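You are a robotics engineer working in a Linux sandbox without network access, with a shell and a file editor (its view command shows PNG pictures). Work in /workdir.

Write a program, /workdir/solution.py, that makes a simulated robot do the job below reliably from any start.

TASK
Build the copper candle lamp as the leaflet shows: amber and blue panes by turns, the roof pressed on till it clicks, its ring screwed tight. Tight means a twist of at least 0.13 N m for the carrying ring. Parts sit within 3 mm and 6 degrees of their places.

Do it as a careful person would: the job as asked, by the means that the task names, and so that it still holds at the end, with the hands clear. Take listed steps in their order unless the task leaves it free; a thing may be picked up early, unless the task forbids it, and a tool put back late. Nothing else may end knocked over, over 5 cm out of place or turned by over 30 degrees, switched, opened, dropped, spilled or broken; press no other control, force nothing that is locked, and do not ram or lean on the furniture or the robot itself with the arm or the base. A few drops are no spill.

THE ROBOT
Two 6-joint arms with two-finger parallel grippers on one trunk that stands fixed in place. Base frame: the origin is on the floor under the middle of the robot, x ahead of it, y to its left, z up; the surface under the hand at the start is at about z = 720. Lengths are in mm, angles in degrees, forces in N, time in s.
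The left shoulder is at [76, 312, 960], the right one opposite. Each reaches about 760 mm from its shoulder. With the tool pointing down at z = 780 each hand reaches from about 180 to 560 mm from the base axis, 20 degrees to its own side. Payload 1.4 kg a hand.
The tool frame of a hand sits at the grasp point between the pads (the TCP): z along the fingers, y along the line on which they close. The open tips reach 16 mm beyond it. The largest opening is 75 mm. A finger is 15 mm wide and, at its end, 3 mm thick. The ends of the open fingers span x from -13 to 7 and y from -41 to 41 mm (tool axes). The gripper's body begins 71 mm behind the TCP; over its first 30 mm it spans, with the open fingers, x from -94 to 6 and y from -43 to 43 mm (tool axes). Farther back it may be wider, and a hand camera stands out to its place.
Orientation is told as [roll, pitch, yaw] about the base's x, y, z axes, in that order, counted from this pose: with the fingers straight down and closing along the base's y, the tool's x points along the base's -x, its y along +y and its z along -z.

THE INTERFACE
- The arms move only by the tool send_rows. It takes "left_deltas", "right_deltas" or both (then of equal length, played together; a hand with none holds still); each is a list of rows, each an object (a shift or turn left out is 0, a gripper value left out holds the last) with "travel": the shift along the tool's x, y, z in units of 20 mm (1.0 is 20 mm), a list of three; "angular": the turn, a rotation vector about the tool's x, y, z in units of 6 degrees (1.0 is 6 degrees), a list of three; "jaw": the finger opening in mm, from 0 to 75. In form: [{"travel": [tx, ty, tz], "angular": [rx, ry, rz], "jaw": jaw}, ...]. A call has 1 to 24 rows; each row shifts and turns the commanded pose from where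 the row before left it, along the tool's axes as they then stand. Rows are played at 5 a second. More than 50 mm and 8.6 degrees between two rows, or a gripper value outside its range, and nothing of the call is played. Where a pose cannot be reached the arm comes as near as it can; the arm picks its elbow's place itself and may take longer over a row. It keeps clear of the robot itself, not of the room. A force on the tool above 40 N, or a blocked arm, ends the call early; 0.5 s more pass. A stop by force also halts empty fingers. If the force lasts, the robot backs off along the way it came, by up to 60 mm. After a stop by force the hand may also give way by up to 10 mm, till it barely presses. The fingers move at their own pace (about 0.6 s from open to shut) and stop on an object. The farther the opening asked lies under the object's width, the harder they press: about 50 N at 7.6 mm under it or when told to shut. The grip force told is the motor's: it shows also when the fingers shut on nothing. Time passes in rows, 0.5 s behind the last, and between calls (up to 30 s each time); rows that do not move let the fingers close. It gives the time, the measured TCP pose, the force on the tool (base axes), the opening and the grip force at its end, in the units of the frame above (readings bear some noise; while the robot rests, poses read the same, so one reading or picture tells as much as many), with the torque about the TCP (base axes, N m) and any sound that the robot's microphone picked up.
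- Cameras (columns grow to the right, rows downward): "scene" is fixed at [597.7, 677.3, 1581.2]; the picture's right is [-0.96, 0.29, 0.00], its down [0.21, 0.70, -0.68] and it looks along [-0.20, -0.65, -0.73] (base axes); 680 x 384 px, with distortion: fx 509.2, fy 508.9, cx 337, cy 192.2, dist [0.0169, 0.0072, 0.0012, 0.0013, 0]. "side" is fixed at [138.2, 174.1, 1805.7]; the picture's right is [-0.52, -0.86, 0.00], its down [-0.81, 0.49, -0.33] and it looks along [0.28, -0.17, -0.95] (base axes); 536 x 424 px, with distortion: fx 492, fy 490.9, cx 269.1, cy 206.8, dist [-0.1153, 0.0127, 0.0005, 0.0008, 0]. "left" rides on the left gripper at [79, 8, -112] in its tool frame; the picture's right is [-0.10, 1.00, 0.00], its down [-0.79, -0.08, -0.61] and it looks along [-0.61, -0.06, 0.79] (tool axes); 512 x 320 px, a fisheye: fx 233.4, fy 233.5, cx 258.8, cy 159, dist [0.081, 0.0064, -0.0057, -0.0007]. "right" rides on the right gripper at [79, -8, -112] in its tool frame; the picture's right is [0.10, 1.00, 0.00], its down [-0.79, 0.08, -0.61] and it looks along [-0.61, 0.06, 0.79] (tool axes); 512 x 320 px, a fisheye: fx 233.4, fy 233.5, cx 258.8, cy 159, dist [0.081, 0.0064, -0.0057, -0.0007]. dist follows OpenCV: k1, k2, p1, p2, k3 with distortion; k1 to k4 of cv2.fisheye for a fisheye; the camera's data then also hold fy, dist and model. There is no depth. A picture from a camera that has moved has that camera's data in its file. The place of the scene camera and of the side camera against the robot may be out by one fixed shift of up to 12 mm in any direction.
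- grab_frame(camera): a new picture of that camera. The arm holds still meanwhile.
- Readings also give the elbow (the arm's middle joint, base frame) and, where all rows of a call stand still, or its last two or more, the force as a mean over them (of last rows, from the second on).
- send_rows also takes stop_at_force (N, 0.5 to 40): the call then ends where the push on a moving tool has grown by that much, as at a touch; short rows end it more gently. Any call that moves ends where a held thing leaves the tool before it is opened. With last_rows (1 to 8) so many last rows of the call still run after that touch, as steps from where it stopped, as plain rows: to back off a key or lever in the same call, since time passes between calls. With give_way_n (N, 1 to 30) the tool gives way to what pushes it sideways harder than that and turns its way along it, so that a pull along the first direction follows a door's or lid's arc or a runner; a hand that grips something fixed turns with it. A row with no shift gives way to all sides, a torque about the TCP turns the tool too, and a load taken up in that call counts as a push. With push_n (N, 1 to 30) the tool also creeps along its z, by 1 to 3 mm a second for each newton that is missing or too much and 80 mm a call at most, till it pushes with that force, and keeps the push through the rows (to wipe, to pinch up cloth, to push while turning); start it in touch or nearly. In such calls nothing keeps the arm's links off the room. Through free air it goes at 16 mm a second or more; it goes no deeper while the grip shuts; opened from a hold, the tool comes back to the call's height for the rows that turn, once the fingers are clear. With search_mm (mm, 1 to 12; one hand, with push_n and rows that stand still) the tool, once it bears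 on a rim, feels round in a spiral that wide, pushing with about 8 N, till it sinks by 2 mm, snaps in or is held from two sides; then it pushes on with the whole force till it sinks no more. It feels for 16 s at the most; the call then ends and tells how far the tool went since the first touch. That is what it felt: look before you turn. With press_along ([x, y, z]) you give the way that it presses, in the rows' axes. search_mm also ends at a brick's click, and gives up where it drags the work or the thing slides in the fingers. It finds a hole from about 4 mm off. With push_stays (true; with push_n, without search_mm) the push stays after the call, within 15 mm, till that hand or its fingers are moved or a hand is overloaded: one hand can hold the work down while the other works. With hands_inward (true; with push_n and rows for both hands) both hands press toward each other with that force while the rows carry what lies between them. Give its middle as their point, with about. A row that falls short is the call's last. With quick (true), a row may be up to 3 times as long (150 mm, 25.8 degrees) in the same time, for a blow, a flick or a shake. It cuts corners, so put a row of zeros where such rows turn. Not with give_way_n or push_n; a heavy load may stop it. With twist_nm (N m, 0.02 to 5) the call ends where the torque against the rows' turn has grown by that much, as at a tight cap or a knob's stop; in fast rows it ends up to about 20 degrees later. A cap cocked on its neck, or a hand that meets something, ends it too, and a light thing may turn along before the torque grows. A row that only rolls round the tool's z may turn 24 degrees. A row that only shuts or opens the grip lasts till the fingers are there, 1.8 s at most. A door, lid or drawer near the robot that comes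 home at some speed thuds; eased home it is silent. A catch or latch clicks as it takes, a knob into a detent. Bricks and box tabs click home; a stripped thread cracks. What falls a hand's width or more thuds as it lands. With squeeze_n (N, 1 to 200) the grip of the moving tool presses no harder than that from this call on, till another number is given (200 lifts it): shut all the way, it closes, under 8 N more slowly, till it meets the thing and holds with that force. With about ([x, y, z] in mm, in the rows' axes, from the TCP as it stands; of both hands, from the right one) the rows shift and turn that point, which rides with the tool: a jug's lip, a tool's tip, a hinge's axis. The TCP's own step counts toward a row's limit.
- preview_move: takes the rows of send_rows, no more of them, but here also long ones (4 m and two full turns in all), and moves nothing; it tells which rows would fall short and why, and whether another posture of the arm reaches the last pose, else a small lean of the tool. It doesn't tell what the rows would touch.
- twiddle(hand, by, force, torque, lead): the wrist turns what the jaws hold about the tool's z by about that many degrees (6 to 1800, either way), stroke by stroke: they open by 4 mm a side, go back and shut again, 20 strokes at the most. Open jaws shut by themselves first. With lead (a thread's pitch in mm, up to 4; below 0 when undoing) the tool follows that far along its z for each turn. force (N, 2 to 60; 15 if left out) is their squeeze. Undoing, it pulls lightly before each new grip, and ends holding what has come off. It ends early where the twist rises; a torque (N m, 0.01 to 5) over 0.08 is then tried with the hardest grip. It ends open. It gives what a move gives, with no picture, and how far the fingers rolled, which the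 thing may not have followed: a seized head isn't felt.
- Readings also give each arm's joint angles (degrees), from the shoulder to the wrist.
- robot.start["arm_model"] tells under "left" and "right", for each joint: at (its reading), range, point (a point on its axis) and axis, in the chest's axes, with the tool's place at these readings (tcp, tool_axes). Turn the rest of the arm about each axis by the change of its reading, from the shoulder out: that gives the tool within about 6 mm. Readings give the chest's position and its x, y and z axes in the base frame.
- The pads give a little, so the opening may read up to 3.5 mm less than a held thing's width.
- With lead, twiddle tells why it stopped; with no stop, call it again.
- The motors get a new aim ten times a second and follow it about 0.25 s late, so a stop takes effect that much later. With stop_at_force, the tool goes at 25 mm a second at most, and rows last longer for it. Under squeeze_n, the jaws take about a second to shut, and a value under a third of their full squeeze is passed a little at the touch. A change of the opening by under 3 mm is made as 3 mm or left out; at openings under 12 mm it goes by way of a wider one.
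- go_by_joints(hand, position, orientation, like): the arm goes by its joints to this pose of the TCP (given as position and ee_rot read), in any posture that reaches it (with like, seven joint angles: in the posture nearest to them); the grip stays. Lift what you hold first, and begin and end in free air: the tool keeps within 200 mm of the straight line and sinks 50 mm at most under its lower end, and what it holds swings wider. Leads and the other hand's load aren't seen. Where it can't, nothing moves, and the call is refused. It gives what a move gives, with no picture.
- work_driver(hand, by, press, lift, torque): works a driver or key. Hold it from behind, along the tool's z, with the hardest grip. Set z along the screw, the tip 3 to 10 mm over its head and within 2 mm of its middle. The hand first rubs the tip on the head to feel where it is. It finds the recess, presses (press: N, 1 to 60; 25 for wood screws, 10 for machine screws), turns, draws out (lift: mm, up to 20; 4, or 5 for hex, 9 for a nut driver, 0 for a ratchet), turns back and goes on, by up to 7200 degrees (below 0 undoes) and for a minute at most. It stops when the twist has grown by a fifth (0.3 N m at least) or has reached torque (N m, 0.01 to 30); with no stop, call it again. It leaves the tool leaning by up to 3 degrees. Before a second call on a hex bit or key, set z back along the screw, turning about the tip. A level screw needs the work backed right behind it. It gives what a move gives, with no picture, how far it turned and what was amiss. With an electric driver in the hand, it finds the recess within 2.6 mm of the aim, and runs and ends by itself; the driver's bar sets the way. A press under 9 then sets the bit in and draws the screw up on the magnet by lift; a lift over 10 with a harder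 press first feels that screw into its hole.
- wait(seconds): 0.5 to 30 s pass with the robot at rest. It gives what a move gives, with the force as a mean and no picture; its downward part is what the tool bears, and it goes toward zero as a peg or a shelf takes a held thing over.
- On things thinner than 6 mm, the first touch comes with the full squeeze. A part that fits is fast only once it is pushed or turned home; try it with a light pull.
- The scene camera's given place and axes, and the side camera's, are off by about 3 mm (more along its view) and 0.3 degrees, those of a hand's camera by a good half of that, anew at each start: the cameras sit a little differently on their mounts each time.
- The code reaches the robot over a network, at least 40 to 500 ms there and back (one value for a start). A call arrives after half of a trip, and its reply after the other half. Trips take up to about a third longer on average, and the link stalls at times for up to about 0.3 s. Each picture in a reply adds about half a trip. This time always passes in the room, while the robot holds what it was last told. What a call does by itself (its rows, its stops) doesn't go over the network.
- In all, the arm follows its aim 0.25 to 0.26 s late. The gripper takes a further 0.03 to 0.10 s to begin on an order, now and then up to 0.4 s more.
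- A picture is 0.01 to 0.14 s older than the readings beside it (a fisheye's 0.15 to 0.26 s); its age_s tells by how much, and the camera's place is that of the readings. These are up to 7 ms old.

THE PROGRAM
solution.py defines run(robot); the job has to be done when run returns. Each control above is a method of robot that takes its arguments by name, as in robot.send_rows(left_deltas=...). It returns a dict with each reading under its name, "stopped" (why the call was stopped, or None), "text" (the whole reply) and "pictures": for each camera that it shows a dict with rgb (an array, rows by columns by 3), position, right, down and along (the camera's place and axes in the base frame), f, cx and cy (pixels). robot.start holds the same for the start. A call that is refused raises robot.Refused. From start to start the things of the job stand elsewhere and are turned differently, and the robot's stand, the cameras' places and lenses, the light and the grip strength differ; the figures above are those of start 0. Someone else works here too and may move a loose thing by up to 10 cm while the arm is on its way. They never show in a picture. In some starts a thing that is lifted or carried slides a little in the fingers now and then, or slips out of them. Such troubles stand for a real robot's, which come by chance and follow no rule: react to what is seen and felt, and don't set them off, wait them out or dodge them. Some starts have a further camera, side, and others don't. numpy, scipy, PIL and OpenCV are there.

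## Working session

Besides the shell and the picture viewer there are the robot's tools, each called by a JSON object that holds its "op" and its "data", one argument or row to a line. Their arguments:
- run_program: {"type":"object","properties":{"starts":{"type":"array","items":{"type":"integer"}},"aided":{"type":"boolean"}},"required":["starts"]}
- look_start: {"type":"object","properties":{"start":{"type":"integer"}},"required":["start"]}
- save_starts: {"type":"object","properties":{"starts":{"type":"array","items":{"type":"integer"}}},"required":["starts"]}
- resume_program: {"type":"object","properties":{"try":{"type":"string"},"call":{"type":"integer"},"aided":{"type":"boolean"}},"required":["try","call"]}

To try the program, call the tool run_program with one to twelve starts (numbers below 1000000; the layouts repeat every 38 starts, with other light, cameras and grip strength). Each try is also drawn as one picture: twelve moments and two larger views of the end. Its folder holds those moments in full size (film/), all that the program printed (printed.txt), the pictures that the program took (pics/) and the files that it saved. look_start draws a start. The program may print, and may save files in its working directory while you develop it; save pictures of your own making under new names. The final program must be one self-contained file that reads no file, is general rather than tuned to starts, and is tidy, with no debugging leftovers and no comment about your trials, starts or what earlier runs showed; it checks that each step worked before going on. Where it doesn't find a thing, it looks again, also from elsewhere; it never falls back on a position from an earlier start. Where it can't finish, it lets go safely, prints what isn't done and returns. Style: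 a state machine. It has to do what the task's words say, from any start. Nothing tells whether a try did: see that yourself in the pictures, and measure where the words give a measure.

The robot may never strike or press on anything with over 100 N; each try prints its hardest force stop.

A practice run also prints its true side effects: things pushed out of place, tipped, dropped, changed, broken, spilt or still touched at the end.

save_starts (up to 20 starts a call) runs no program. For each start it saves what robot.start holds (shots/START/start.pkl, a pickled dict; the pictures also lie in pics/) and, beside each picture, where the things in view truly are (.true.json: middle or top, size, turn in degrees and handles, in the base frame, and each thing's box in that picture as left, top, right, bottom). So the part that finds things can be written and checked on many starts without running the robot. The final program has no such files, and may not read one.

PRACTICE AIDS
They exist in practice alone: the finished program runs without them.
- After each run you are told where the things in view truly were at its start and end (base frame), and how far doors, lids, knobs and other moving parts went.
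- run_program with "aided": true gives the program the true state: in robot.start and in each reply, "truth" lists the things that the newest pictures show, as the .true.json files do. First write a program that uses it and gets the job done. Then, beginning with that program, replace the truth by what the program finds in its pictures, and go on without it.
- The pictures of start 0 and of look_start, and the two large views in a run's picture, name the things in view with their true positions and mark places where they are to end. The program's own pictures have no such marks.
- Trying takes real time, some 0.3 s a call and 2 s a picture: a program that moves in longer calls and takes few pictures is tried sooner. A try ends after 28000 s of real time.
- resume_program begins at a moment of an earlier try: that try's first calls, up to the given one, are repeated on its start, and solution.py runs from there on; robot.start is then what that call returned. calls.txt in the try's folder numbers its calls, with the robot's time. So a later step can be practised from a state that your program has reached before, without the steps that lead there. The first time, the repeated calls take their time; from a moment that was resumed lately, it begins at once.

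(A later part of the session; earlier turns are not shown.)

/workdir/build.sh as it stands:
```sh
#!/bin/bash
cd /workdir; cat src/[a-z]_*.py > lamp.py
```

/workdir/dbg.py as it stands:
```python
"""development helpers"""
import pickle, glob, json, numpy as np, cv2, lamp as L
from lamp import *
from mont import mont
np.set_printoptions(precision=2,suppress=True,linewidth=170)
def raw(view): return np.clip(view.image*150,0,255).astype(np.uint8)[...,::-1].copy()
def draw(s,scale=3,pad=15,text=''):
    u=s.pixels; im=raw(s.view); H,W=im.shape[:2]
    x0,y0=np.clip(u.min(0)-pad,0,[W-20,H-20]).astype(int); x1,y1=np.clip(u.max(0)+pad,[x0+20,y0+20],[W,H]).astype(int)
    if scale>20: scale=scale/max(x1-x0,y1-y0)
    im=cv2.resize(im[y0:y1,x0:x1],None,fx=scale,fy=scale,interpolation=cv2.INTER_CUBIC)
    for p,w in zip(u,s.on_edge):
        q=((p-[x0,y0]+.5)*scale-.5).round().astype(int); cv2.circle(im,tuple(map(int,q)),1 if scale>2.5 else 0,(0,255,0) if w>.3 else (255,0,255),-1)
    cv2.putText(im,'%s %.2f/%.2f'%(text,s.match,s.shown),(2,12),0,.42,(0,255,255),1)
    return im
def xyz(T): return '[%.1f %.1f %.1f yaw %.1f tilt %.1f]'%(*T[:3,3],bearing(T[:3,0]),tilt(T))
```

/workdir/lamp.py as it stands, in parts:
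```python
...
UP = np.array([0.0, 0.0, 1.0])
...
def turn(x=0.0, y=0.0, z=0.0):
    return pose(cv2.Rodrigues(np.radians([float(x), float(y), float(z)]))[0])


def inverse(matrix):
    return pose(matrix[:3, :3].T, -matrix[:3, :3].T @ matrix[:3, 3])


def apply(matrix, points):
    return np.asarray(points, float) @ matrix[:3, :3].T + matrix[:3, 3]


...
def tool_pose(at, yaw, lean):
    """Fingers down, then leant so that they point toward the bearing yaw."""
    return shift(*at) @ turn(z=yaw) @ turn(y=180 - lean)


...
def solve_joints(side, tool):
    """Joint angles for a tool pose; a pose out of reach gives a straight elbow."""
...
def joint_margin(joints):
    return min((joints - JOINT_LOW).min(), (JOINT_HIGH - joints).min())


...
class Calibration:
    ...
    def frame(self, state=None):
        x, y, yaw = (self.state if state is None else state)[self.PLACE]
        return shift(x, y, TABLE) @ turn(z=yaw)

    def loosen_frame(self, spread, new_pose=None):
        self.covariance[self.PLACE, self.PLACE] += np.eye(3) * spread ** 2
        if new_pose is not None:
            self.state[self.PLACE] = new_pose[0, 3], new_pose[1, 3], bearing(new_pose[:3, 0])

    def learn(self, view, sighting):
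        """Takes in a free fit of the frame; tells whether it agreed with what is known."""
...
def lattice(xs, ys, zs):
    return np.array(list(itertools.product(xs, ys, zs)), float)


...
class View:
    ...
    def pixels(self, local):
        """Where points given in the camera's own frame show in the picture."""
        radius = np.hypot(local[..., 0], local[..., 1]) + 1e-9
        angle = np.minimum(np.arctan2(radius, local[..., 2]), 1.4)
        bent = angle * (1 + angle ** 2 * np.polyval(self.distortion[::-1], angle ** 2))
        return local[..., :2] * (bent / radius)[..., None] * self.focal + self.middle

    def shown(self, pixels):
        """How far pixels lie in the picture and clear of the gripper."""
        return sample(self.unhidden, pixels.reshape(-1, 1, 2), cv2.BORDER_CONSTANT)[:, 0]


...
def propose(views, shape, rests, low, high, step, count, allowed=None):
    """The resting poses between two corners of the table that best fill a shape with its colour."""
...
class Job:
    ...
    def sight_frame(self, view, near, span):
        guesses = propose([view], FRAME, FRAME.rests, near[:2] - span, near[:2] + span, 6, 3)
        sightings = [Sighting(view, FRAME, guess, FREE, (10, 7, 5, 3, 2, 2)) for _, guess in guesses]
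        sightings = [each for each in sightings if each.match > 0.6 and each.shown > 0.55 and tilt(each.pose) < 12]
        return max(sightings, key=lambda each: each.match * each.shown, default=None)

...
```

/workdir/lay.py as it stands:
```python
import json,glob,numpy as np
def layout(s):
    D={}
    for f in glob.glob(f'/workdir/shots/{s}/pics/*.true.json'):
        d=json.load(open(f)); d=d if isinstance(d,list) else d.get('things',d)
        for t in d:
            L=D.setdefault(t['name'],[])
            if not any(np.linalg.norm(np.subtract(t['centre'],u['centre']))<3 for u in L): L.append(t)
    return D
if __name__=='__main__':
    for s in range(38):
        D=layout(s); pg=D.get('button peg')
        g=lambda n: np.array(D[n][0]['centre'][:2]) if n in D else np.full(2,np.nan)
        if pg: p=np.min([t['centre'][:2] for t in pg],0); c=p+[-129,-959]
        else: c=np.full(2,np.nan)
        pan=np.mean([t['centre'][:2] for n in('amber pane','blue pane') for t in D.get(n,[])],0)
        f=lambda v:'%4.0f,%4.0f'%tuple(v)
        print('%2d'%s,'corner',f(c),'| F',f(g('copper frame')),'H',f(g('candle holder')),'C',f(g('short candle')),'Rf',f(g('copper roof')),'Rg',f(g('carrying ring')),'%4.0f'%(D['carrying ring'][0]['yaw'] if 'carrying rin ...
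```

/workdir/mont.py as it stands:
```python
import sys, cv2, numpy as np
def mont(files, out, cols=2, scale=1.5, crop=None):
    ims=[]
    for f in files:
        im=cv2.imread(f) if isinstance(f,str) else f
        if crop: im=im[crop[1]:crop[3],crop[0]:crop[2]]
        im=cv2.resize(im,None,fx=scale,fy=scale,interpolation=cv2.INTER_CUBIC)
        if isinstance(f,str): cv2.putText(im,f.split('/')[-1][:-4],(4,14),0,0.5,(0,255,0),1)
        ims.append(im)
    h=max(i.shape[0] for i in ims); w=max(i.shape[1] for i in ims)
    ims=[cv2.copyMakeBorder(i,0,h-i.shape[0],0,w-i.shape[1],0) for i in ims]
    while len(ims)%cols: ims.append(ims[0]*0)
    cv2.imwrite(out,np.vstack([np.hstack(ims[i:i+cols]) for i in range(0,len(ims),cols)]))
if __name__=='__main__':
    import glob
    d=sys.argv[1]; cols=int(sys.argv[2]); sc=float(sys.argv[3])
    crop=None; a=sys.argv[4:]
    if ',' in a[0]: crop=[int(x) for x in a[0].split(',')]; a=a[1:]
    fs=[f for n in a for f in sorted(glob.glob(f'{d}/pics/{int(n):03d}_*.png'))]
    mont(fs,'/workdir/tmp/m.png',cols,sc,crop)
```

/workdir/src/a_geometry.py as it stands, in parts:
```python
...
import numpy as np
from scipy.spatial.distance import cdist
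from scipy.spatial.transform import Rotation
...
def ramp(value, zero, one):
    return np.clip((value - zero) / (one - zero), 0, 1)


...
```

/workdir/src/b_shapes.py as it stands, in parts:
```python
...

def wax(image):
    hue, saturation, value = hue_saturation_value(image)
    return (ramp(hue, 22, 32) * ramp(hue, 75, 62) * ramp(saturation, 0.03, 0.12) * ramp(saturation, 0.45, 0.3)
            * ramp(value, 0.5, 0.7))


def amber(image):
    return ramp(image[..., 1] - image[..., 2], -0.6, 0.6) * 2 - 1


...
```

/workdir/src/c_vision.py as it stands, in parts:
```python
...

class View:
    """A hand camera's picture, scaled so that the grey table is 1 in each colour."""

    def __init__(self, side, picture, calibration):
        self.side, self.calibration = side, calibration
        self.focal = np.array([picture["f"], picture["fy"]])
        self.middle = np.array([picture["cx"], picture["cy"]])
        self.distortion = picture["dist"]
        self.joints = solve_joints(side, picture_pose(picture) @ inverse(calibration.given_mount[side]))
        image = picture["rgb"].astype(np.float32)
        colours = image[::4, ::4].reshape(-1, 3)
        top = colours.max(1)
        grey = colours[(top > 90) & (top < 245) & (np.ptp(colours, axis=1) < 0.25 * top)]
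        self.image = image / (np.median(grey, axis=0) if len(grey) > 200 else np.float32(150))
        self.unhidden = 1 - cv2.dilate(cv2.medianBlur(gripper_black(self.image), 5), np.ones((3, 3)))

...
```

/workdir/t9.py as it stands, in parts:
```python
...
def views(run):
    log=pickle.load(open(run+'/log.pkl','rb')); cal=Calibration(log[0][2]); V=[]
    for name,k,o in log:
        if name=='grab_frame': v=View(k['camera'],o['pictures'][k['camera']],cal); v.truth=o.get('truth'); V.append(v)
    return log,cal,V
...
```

View /workdir/tmp/m.png

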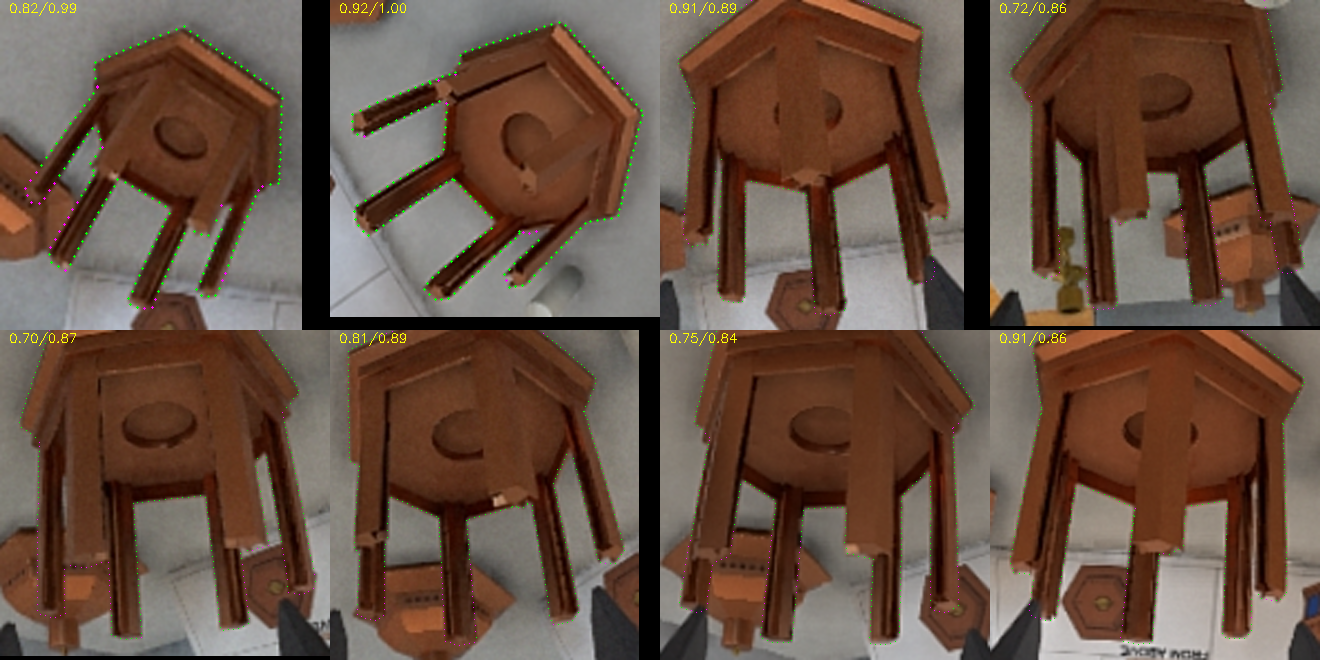

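```bash
cd /workdir; cat > t11.py <<'E'
from t9 import *
from lay import layout
import time
for s in (7,12,13,31):
  log,cal,V=views(f'runs/007_start{s}'); V=V[:18]; D=layout(s); F=np.array(D['copper frame'][0]['centre'])
  first=True
  for v in V:
    S=Job.sight_frame(None,v,F,60)
    if S:
        if first: cal.loosen_frame(0,S.pose); first=False
        cal.learn(v,S)
  print(s,'frame err',cal.frame()[:2,3]-F[:2])
  for name,shape in (('copper roof',ROOF),('rack',RACK),('candle holder',HOLDER),('carrying ring',RING),('short candle',CANDLE)):
    t=time.time(); c=np.mean([x['centre'] for n in ('amber pane','blue pane') for x in D[n]],0) if name=='rack' else np.array(D[name][0]['centre'])
    P=propose(V,shape,shape.rests if shape is RING else shape.rests[:1],(190,-480),(720,430),4,4)
    print('  ',name,'%.1fs'%(time.time()-t),' '.join('%.2f(%d,%d)'%(sc,*(apply(p,shape.centre)-c)[:2]) for sc,p in P))
E
python3 t11.py; python3 mont.py runs/007_start12 3 .8 6 8 10 12 18 20; ls runs/007_start12/pics | head -30 | grep png | tr '\n' ' '
```

```text
7 frame err [-0.24 -5.02]
   copper roof 0.4s 0.76(1,-4) 0.71(-39,204) 0.60(-15,8) 0.52(-55,192)
   rack 0.4s 0.37(0,-4) 0.28(52,-16) 0.26(-15,-88) 0.25(28,-28)
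   candle holder 0.3s 0.66(1,-3) 0.25(49,285) 0.25(41,-295) 0.22(-11,-19)
   carrying ring 0.7s 0.45(-2,-2) 0.44(2,18) 0.41(-22,2) 0.40(-22,26)
   short candle 0.4s 0.34(78,246) 0.30(110,86) 0.28(58,222) 0.26(58,166)
12 frame err [-10.56  -3.13]
   copper roof 0.3s 0.89(-9,-3) 0.72(-97,193) 0.63(-25,9) 0.56(-21,-19)
   rack 0.3s 0.59(-6,-1) 0.44(41,-1) 0.38(-10,-89) 0.35(-58,-5)
   candle holder 0.3s 0.61(-9,-3) 0.37(-9,-23) 0.33(87,-519) 0.31(131,-15)
   carrying ring 0.7s 0.76(-11,-3) 0.52(-15,-23) 0.48(9,-15) 0.39(-111,521)
   short candle 0.4s 0.57(-10,2) 0.38(94,262) 0.37(94,282) 0.33(90,242)
13 frame err [-5.66 -0.95]
   copper roof 0.3s 0.84(-5,-2) 0.76(-213,82) 0.62(-21,10) 0.52(-193,82)
   rack 0.3s 0.47(-8,0) 0.30(-56,8) 0.30(40,-11) 0.30(-24,-87)
   candle holder 0.3s 0.61(-9,4) 0.29(-17,24) 0.29(3,-12) 0.27(43,592)
   carrying ring 0.7s 0.59(-7,2) 0.42(9,-82) 0.38(1,-102) 0.38(5,21)
   short candle 0.4s 0.27(112,141) 0.25(-12,189) 0.23(-148,-71) 0.23(-32,-399)
31 frame err [ -3.79 -16.19]
   copper roof 0.3s 0.72(-11,-18) 0.72(-87,182) 0.60(-103,194) 0.57(-23,-2)
   rack 0.3s 0.63(9,-13) 0.47(-43,-17) 0.43(41,-25) 0.42(57,-13)
   candle holder 0.3s 0.66(-14,-9) 0.40(-22,11) 0.34(18,623) 0.33(-10,83)
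   carrying ring 0.7s 0.44(2,-16) 0.44(-26,0) 0.43(-18,-24) 0.43(-6,4)
   short candle 0.4s 0.37(-109,154) 0.35(-113,230) 0.34(-69,410) 0.30(-77,378)
000_left.png 000_right.png 000_scene.png 000_side.png 005_left.png 007_left.png 010_left.png 012_left.png 015_left.png 019_right.png 021_right.png 024_right.png 026_right.png 029_right.png 033_left.png 
```

```bash
cd /workdir; cat > t12.py <<'E'
from t9 import *
from lay import layout
ims=[]
for s in (7,12,13,31):
  log,cal,V=views(f'runs/007_start{s}'); V=V[:18]; D=layout(s); F=np.array(D['copper frame'][0]['centre']); first=True
  for v in V:
    S=Job.sight_frame(None,v,F,60)
    if S:
        if first: cal.loosen_frame(0,S.pose); first=False
        cal.learn(v,S)
  c=np.array(D['short candle'][0]['centre'])+np.r_[cal.frame()[:2,3]-F[:2],0]; n=0
  for v in V[:4]+V[5:]:
    u=v.pixels(apply(inverse(v.camera),c))
    if 30<u[0]<480 and 25<u[1]<290 and v.shown(u[None])[0]>.5 and n<6:
        x,y=u.round().astype(int); im=raw(v)[y-25:y+25,x-25:x+25]; ims.append(im); n+=1
        if n<3: print(s,v.image[y-1:y+2,x-1:x+2].mean((0,1)),np.median(v.image[y-25:y+25,x-25:x+25],(0,1)))
  ims+=[ims[0]*0]*(6-n)
mont(ims,'tmp/m.png',6,3.4)
E
python3 t12.py
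```

```text
7 [0.93 0.83 0.72] [0.9  0.86 0.82]
7 [0.94 0.85 0.73] [0.94 0.91 0.87]
12 [0.91 0.85 0.78] [0.82 0.78 0.74]
12 [0.75 0.69 0.61] [0.91 0.78 0.74]
13 [0.98 0.81 0.62] [1.01 0.91 0.79]
13 [0.86 0.71 0.55] [0.91 0.82 0.71]
31 [0.91 0.84 0.75] [0.86 0.84 0.81]
31 [0.83 0.8  0.75] [0.87 0.85 0.82]
```

View /workdir/tmp/m.png

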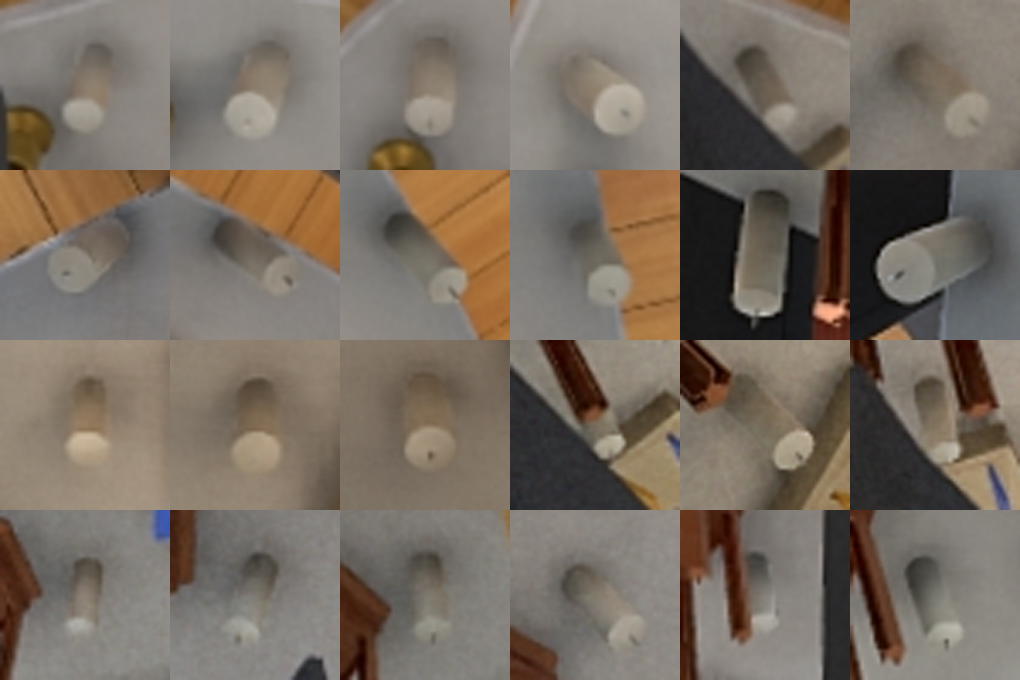

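```bash
cd /workdir; python3 - <<'E'
import re
p='src/c_vision.py'; s=open(p).read()
a=s.index('        image = picture["rgb"].astype'); b=s.index('        self.unhidden')
s=s[:a]+'        self.image = picture["rgb"].astype(np.float32) / local_grey(picture["rgb"])\n'+s[b:]
s=s.replace('class View:','''def local_grey(rgb):
    """The colour that the grey table has in each part of a picture."""
    small = cv2.resize(rgb, None, fx=0.25, fy=0.25, interpolation=cv2.INTER_AREA)
    top = small.max(2)
    grey = (top > 80) & (top < 245) & (np.ptp(small, axis=2) < 0.3 * top)
    usual = np.median(small[grey], axis=0) if grey.sum() > 200 else np.full(3, 150.0)
    _, nearest = distance_transform_edt(~grey, return_indices=True)
    small = cv2.medianBlur(small[tuple(nearest)], 27).astype(np.float32)
    small *= np.clip(small.mean(2, keepdims=True), 0.85 * usual.mean(), 1.15 * usual.mean()) / (small.mean(2, keepdims=True) + 1e-3)
    return cv2.resize(cv2.GaussianBlur(small, (0, 0), 3), rgb.shape[1::-1]) + 1


class View:''')
open(p,'w').write(s)
p='src/a_geometry.py'; s=open(p).read()
s=s.replace('from scipy.spatial.distance','from scipy.ndimage import distance_transform_edt\nfrom scipy.spatial.distance'); open(p,'w').write(s)
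p='src/b_shapes.py'; s=open(p).read()
a=s.index('def wax'); b=s.index('def amber')
s=s[:a]+'''def wax(image):
    red, green, blue_ = np.moveaxis(image, -1, 0) + 0.02
    yellow = np.log((red + 2 * green) / (3 * blue_))
    likeness = ramp(yellow, 0.015, 0.1) + ramp(green, 1.06, 1.25) * ramp(yellow, -0.02, 0.03)
    return np.minimum(likeness, 1) * ramp(yellow, 0.36, 0.26) * ramp(green, 0.5, 0.65) * ramp(red / green, 1.3, 1.2)


'''+s[b:]
open(p,'w').write(s)
E
./build.sh; python3 t11.py | grep -E "candle |frame|ring"; python3 - <<'E'
from t9 import *
ims=[]
for s,i in ((7,1),(13,2),(31,2)):
  log,cal,V=views(f'runs/007_start{s}'); v=V[i]
  ims+=[raw(v),cv2.cvtColor((wax(v.image)*255).astype(np.uint8),cv2.COLOR_GRAY2BGR)]
mont(ims,'tmp/m.png',2,1)
E
```

```text
7 frame err [-0.27 -5.05]
   candle holder 0.3s 0.68(1,-3) 0.25(49,285) 0.23(41,-295) 0.23(-19,-3)
   carrying ring 0.7s 0.44(2,18) 0.43(-2,-2) 0.41(-22,2) 0.40(-22,26)
   short candle 0.4s 0.63(2,-2) 0.43(70,242) 0.41(58,206) 0.40(34,126)
12 frame err [-10.53  -3.1 ]
   candle holder 0.3s 0.58(-9,-3) 0.34(-9,-23) 0.33(131,-15) 0.30(87,-519)
   carrying ring 0.7s 0.71(-11,-3) 0.51(-15,-23) 0.47(9,-15) 0.37(25,509)
   short candle 0.4s 0.54(-14,-2) 0.51(94,250) 0.49(98,270) 0.45(94,214)
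13 frame err [-6.09 -0.51]
   candle holder 0.3s 0.61(-9,4) 0.28(43,592) 0.28(-21,20) 0.27(3,-12)
   carrying ring 0.7s 0.59(-7,2) 0.39(9,-82) 0.39(1,22) 0.37(13,-10)
   short candle 0.4s 0.26(-128,-595) 0.26(8,89) 0.24(-24,97) 0.23(-24,117)
31 frame err [ -3.87 -16.16]
   candle holder 0.3s 0.66(-14,-9) 0.40(-22,11) 0.35(18,623) 0.34(2,603)
   carrying ring 0.7s 0.43(-26,0) 0.43(2,-16) 0.42(-22,-20) 0.42(-26,-124)
   short candle 0.4s 0.43(-117,222) 0.43(-65,410) 0.40(-105,70) 0.39(-133,82)
```

View /workdir/tmp/m.png

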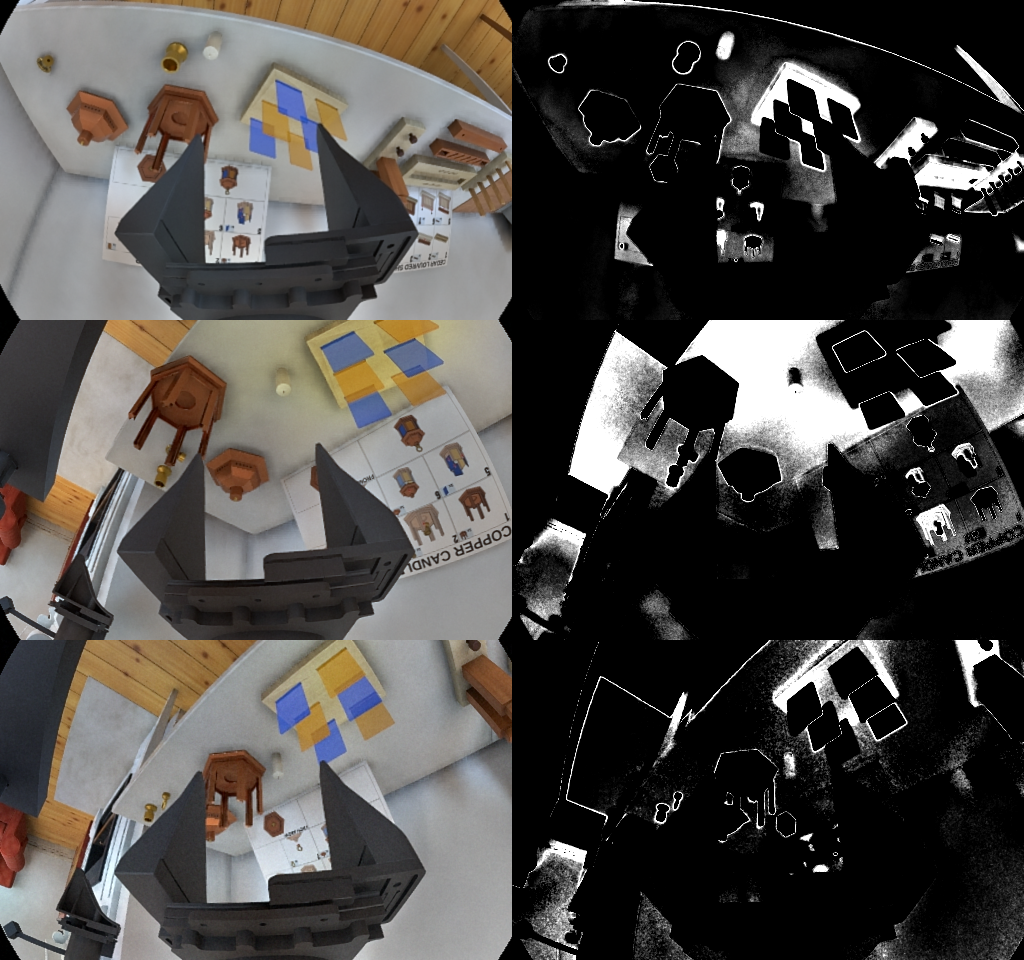

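```bash
cd /workdir; python3 - <<'E'
p='src/c_vision.py'; s=open(p).read()
a=s.index('def local_grey'); b=s.index('class View:')
s=s[:a]+'''def local_grey(rgb):
    """The colour that the grey table has in each part of a picture."""
    small = cv2.resize(rgb, None, fx=0.25, fy=0.25, interpolation=cv2.INTER_AREA).astype(np.float32) + 1
    top = small.max(2)
    pale = (top > 80) & (top < 245) & (np.ptp(small, axis=2) < 0.35 * top)
    usual = np.median(small[pale], axis=0) if pale.sum() > 200 else np.full(3, 150, np.float32)
    grey = usual
    for tolerance, blur in ((0.2, 14), (0.12, 8), (0.07, 6), (0.05, 5)):
        ratio = np.log(small / grey)
        weight = pale * np.exp(-(np.ptp(ratio, axis=2) / tolerance) ** 2 - (ratio.mean(2) / 0.25) ** 2)
        sums = cv2.GaussianBlur(np.dstack([small * weight[..., None], weight]), (0, 0), blur)
        grey = (sums[..., :3] + 0.02 * grey) / (sums[..., 3:] + 0.02)
    brightness = grey.mean(2, keepdims=True) / usual.mean()
    return cv2.resize(grey * np.clip(brightness, 0.85, 1.25) / brightness, rgb.shape[1::-1])


'''+s[b:]
open(p,'w').write(s)
p='src/a_geometry.py'; s=open(p).read()
s=s.replace('from scipy.ndimage import distance_transform_edt\n',''); open(p,'w').write(s)
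E
./build.sh; python3 t11.py | grep -E "short candle|frame"; python3 - <<'E'
from t9 import *
ims=[]
for s,i in ((13,2),(31,2)):
  log,cal,V=views(f'runs/007_start{s}'); v=V[i]
  ims+=[raw(v),cv2.cvtColor((wax(v.image)*255).astype(np.uint8),cv2.COLOR_GRAY2BGR)]
mont(ims,'tmp/m.png',2,1)
E
```

```text
7 frame err [-0.28 -4.91]
   short candle 0.4s 0.67(-2,-2) 0.46(70,242) 0.45(154,70) 0.43(58,206)
12 frame err [-10.42  -3.17]
   short candle 0.4s 0.69(-14,-2) 0.56(94,246) 0.53(98,266) 0.51(94,214)
13 frame err [-5.95 -0.48]
   short candle 0.4s 0.52(-12,-3) 0.46(-8,189) 0.42(8,217) 0.40(100,53)
31 frame err [ -3.79 -16.13]
   short candle 0.4s 0.46(-117,222) 0.45(-129,78) 0.43(-69,410) 0.42(-105,70)
```

View /workdir/tmp/m.png

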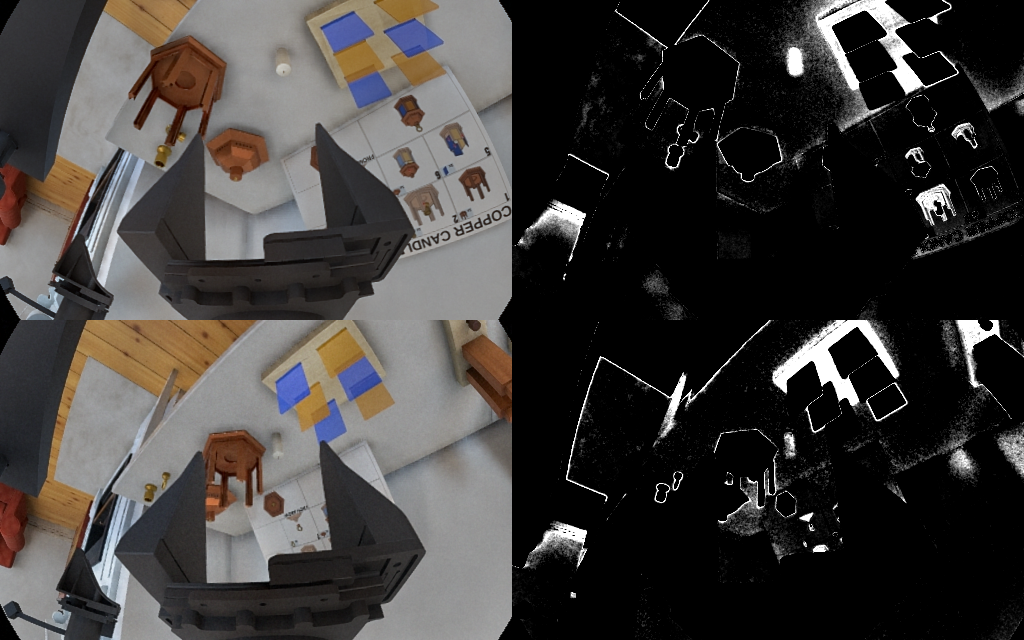

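```bash
cd /workdir; cat > t13.py <<'E'
from dbg import *
from lay import layout
def slot_margin(d,yaw,lean,z=938):
    out=[]
    for k in range(6):
        a=yaw+60*k; c=np.array([60+d,300,0])+apply(turn(z=a),[53.6,0,0])
        out.append([min(joint_margin(solve_joints('left',tool_pose(c+UP*zz,a+f,lean))) for zz in (z,z-75)) for f in (0,180)])
    return np.array(out)
for lean in (0,10,20,30):
    print(lean,[(yaw,max([d for d in range(300,620,5) if slot_margin(d,yaw,lean).max(1).min()>2] or [0])) for yaw in (0,15,30)], 'min d',min(d for d in range(200,620,5) if slot_margin(d,15,lean).max(1).min()>2))
for lean in (0,10,20,30,35,40,45):
    print('lean',lean,[(z,max([d for d in range(300,720,5) if joint_margin(solve_joints('left',tool_pose((60+d,300,z),0,lean)))>2] or [0])) for z in (740,780,830,870,910,950)])
for s in range(38):
    D=layout(s); g=lambda n:np.array(D[n][0]['centre'][:2]); P=np.mean([t['centre'][:2] for n in('amber pane','blue pane') for t in D[n]],0); py=D['blue pane'][0]['yaw']
    xy=lattice(np.arange(280,600,5),np.arange(-150,220,5),(0,))[:,:2]
    front=min(g('short candle')[0]-5,g('candle holder')[0]-10,g('carrying ring')[0]-10,g('copper frame')[0]-60,P[0]-65)
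    loc=apply(turn(z=-py),np.c_[xy-P,0*xy[:,0]])[:,:2]; rack=np.linalg.norm(np.maximum(abs(loc)-[85,70],0),axis=1)
    dist=lambda n:np.linalg.norm(xy-g(n),axis=1); ok=(xy[:,0]>front+70)&(rack>90)&(dist('copper roof')>170)&(np.linalg.norm(xy-[60,-300],axis=1)<570)
    dl=np.linalg.norm(xy-[60,300],axis=1); ok2=ok&(dist('carrying ring')>125); ok3=ok2&(dist('short candle')>110)&(dist('candle holder')>118)
    m=lambda o:'%3.0f'%(dl[o].min() if o.any() else 999)
    print('%2d: %3.0f'%(s,np.linalg.norm(g('copper frame')-[60,300])),m(ok3),m(ok2),m(ok),end='   |' if s%4<3 else '\n')
E
python3 t13.py
```

```text
0 [(0, 365), (15, 370), (30, 375)] min d 200
10 [(0, 425), (15, 425), (30, 430)] min d 200
20 [(0, 470), (15, 470), (30, 465)] min d 200
30 [(0, 500), (15, 490), (30, 465)] min d 200
lean 0 [(740, 485), (780, 485), (830, 475), (870, 465), (910, 440), (950, 410)]
lean 10 [(740, 530), (780, 525), (830, 515), (870, 505), (910, 490), (950, 470)]
lean 20 [(740, 570), (780, 570), (830, 560), (870, 550), (910, 535), (950, 515)]
lean 30 [(740, 615), (780, 610), (830, 605), (870, 595), (910, 580), (950, 565)]
lean 35 [(740, 635), (780, 630), (830, 625), (870, 615), (910, 605), (950, 585)]
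lean 40 [(740, 650), (780, 650), (830, 645), (870, 635), (910, 625), (950, 610)]
lean 45 [(740, 670), (780, 670), (830, 665), (870, 655), (910, 645), (950, 635)]
 0: 535 478 469 469   | 1: 492 449 449 449   | 2: 494 425 409 409   | 3: 538 490 391 391
 4: 478 424 396 396   | 5: 554 505 460 460   | 6: 364 291 291 291   | 7: 579 562 459 459
 8: 557 517 461 461   | 9: 510 414 358 358   |10: 467 459 433 433   |11: 570 521 498 498
12: 386 322 291 291   |13: 401 362 321 321   |14: 506 405 405 405   |15: 526 497 458 458
16: 410 405 365 365   |17: 546 507 494 494   |18: 512 437 437 437   |19: 593 465 465 465
20: 546 470 429 429   |21: 573 522 477 477   |22: 525 442 409 409   |23: 519 498 450 450
24: 503 477 474 474   |25: 469 347 336 336   |26: 530 440 398 398   |27: 481 414 414 414
28: 494 433 409 409   |29: 532 517 489 489   |30: 558 471 435 435   |31: 607 574 523 523
32: 518 487 437 398   |33: 517 448 448 448   |34: 566 463 452 421   |35: 523 467 431 431
36: 509 432 386 386   |37: 474 463 376 376   |
```

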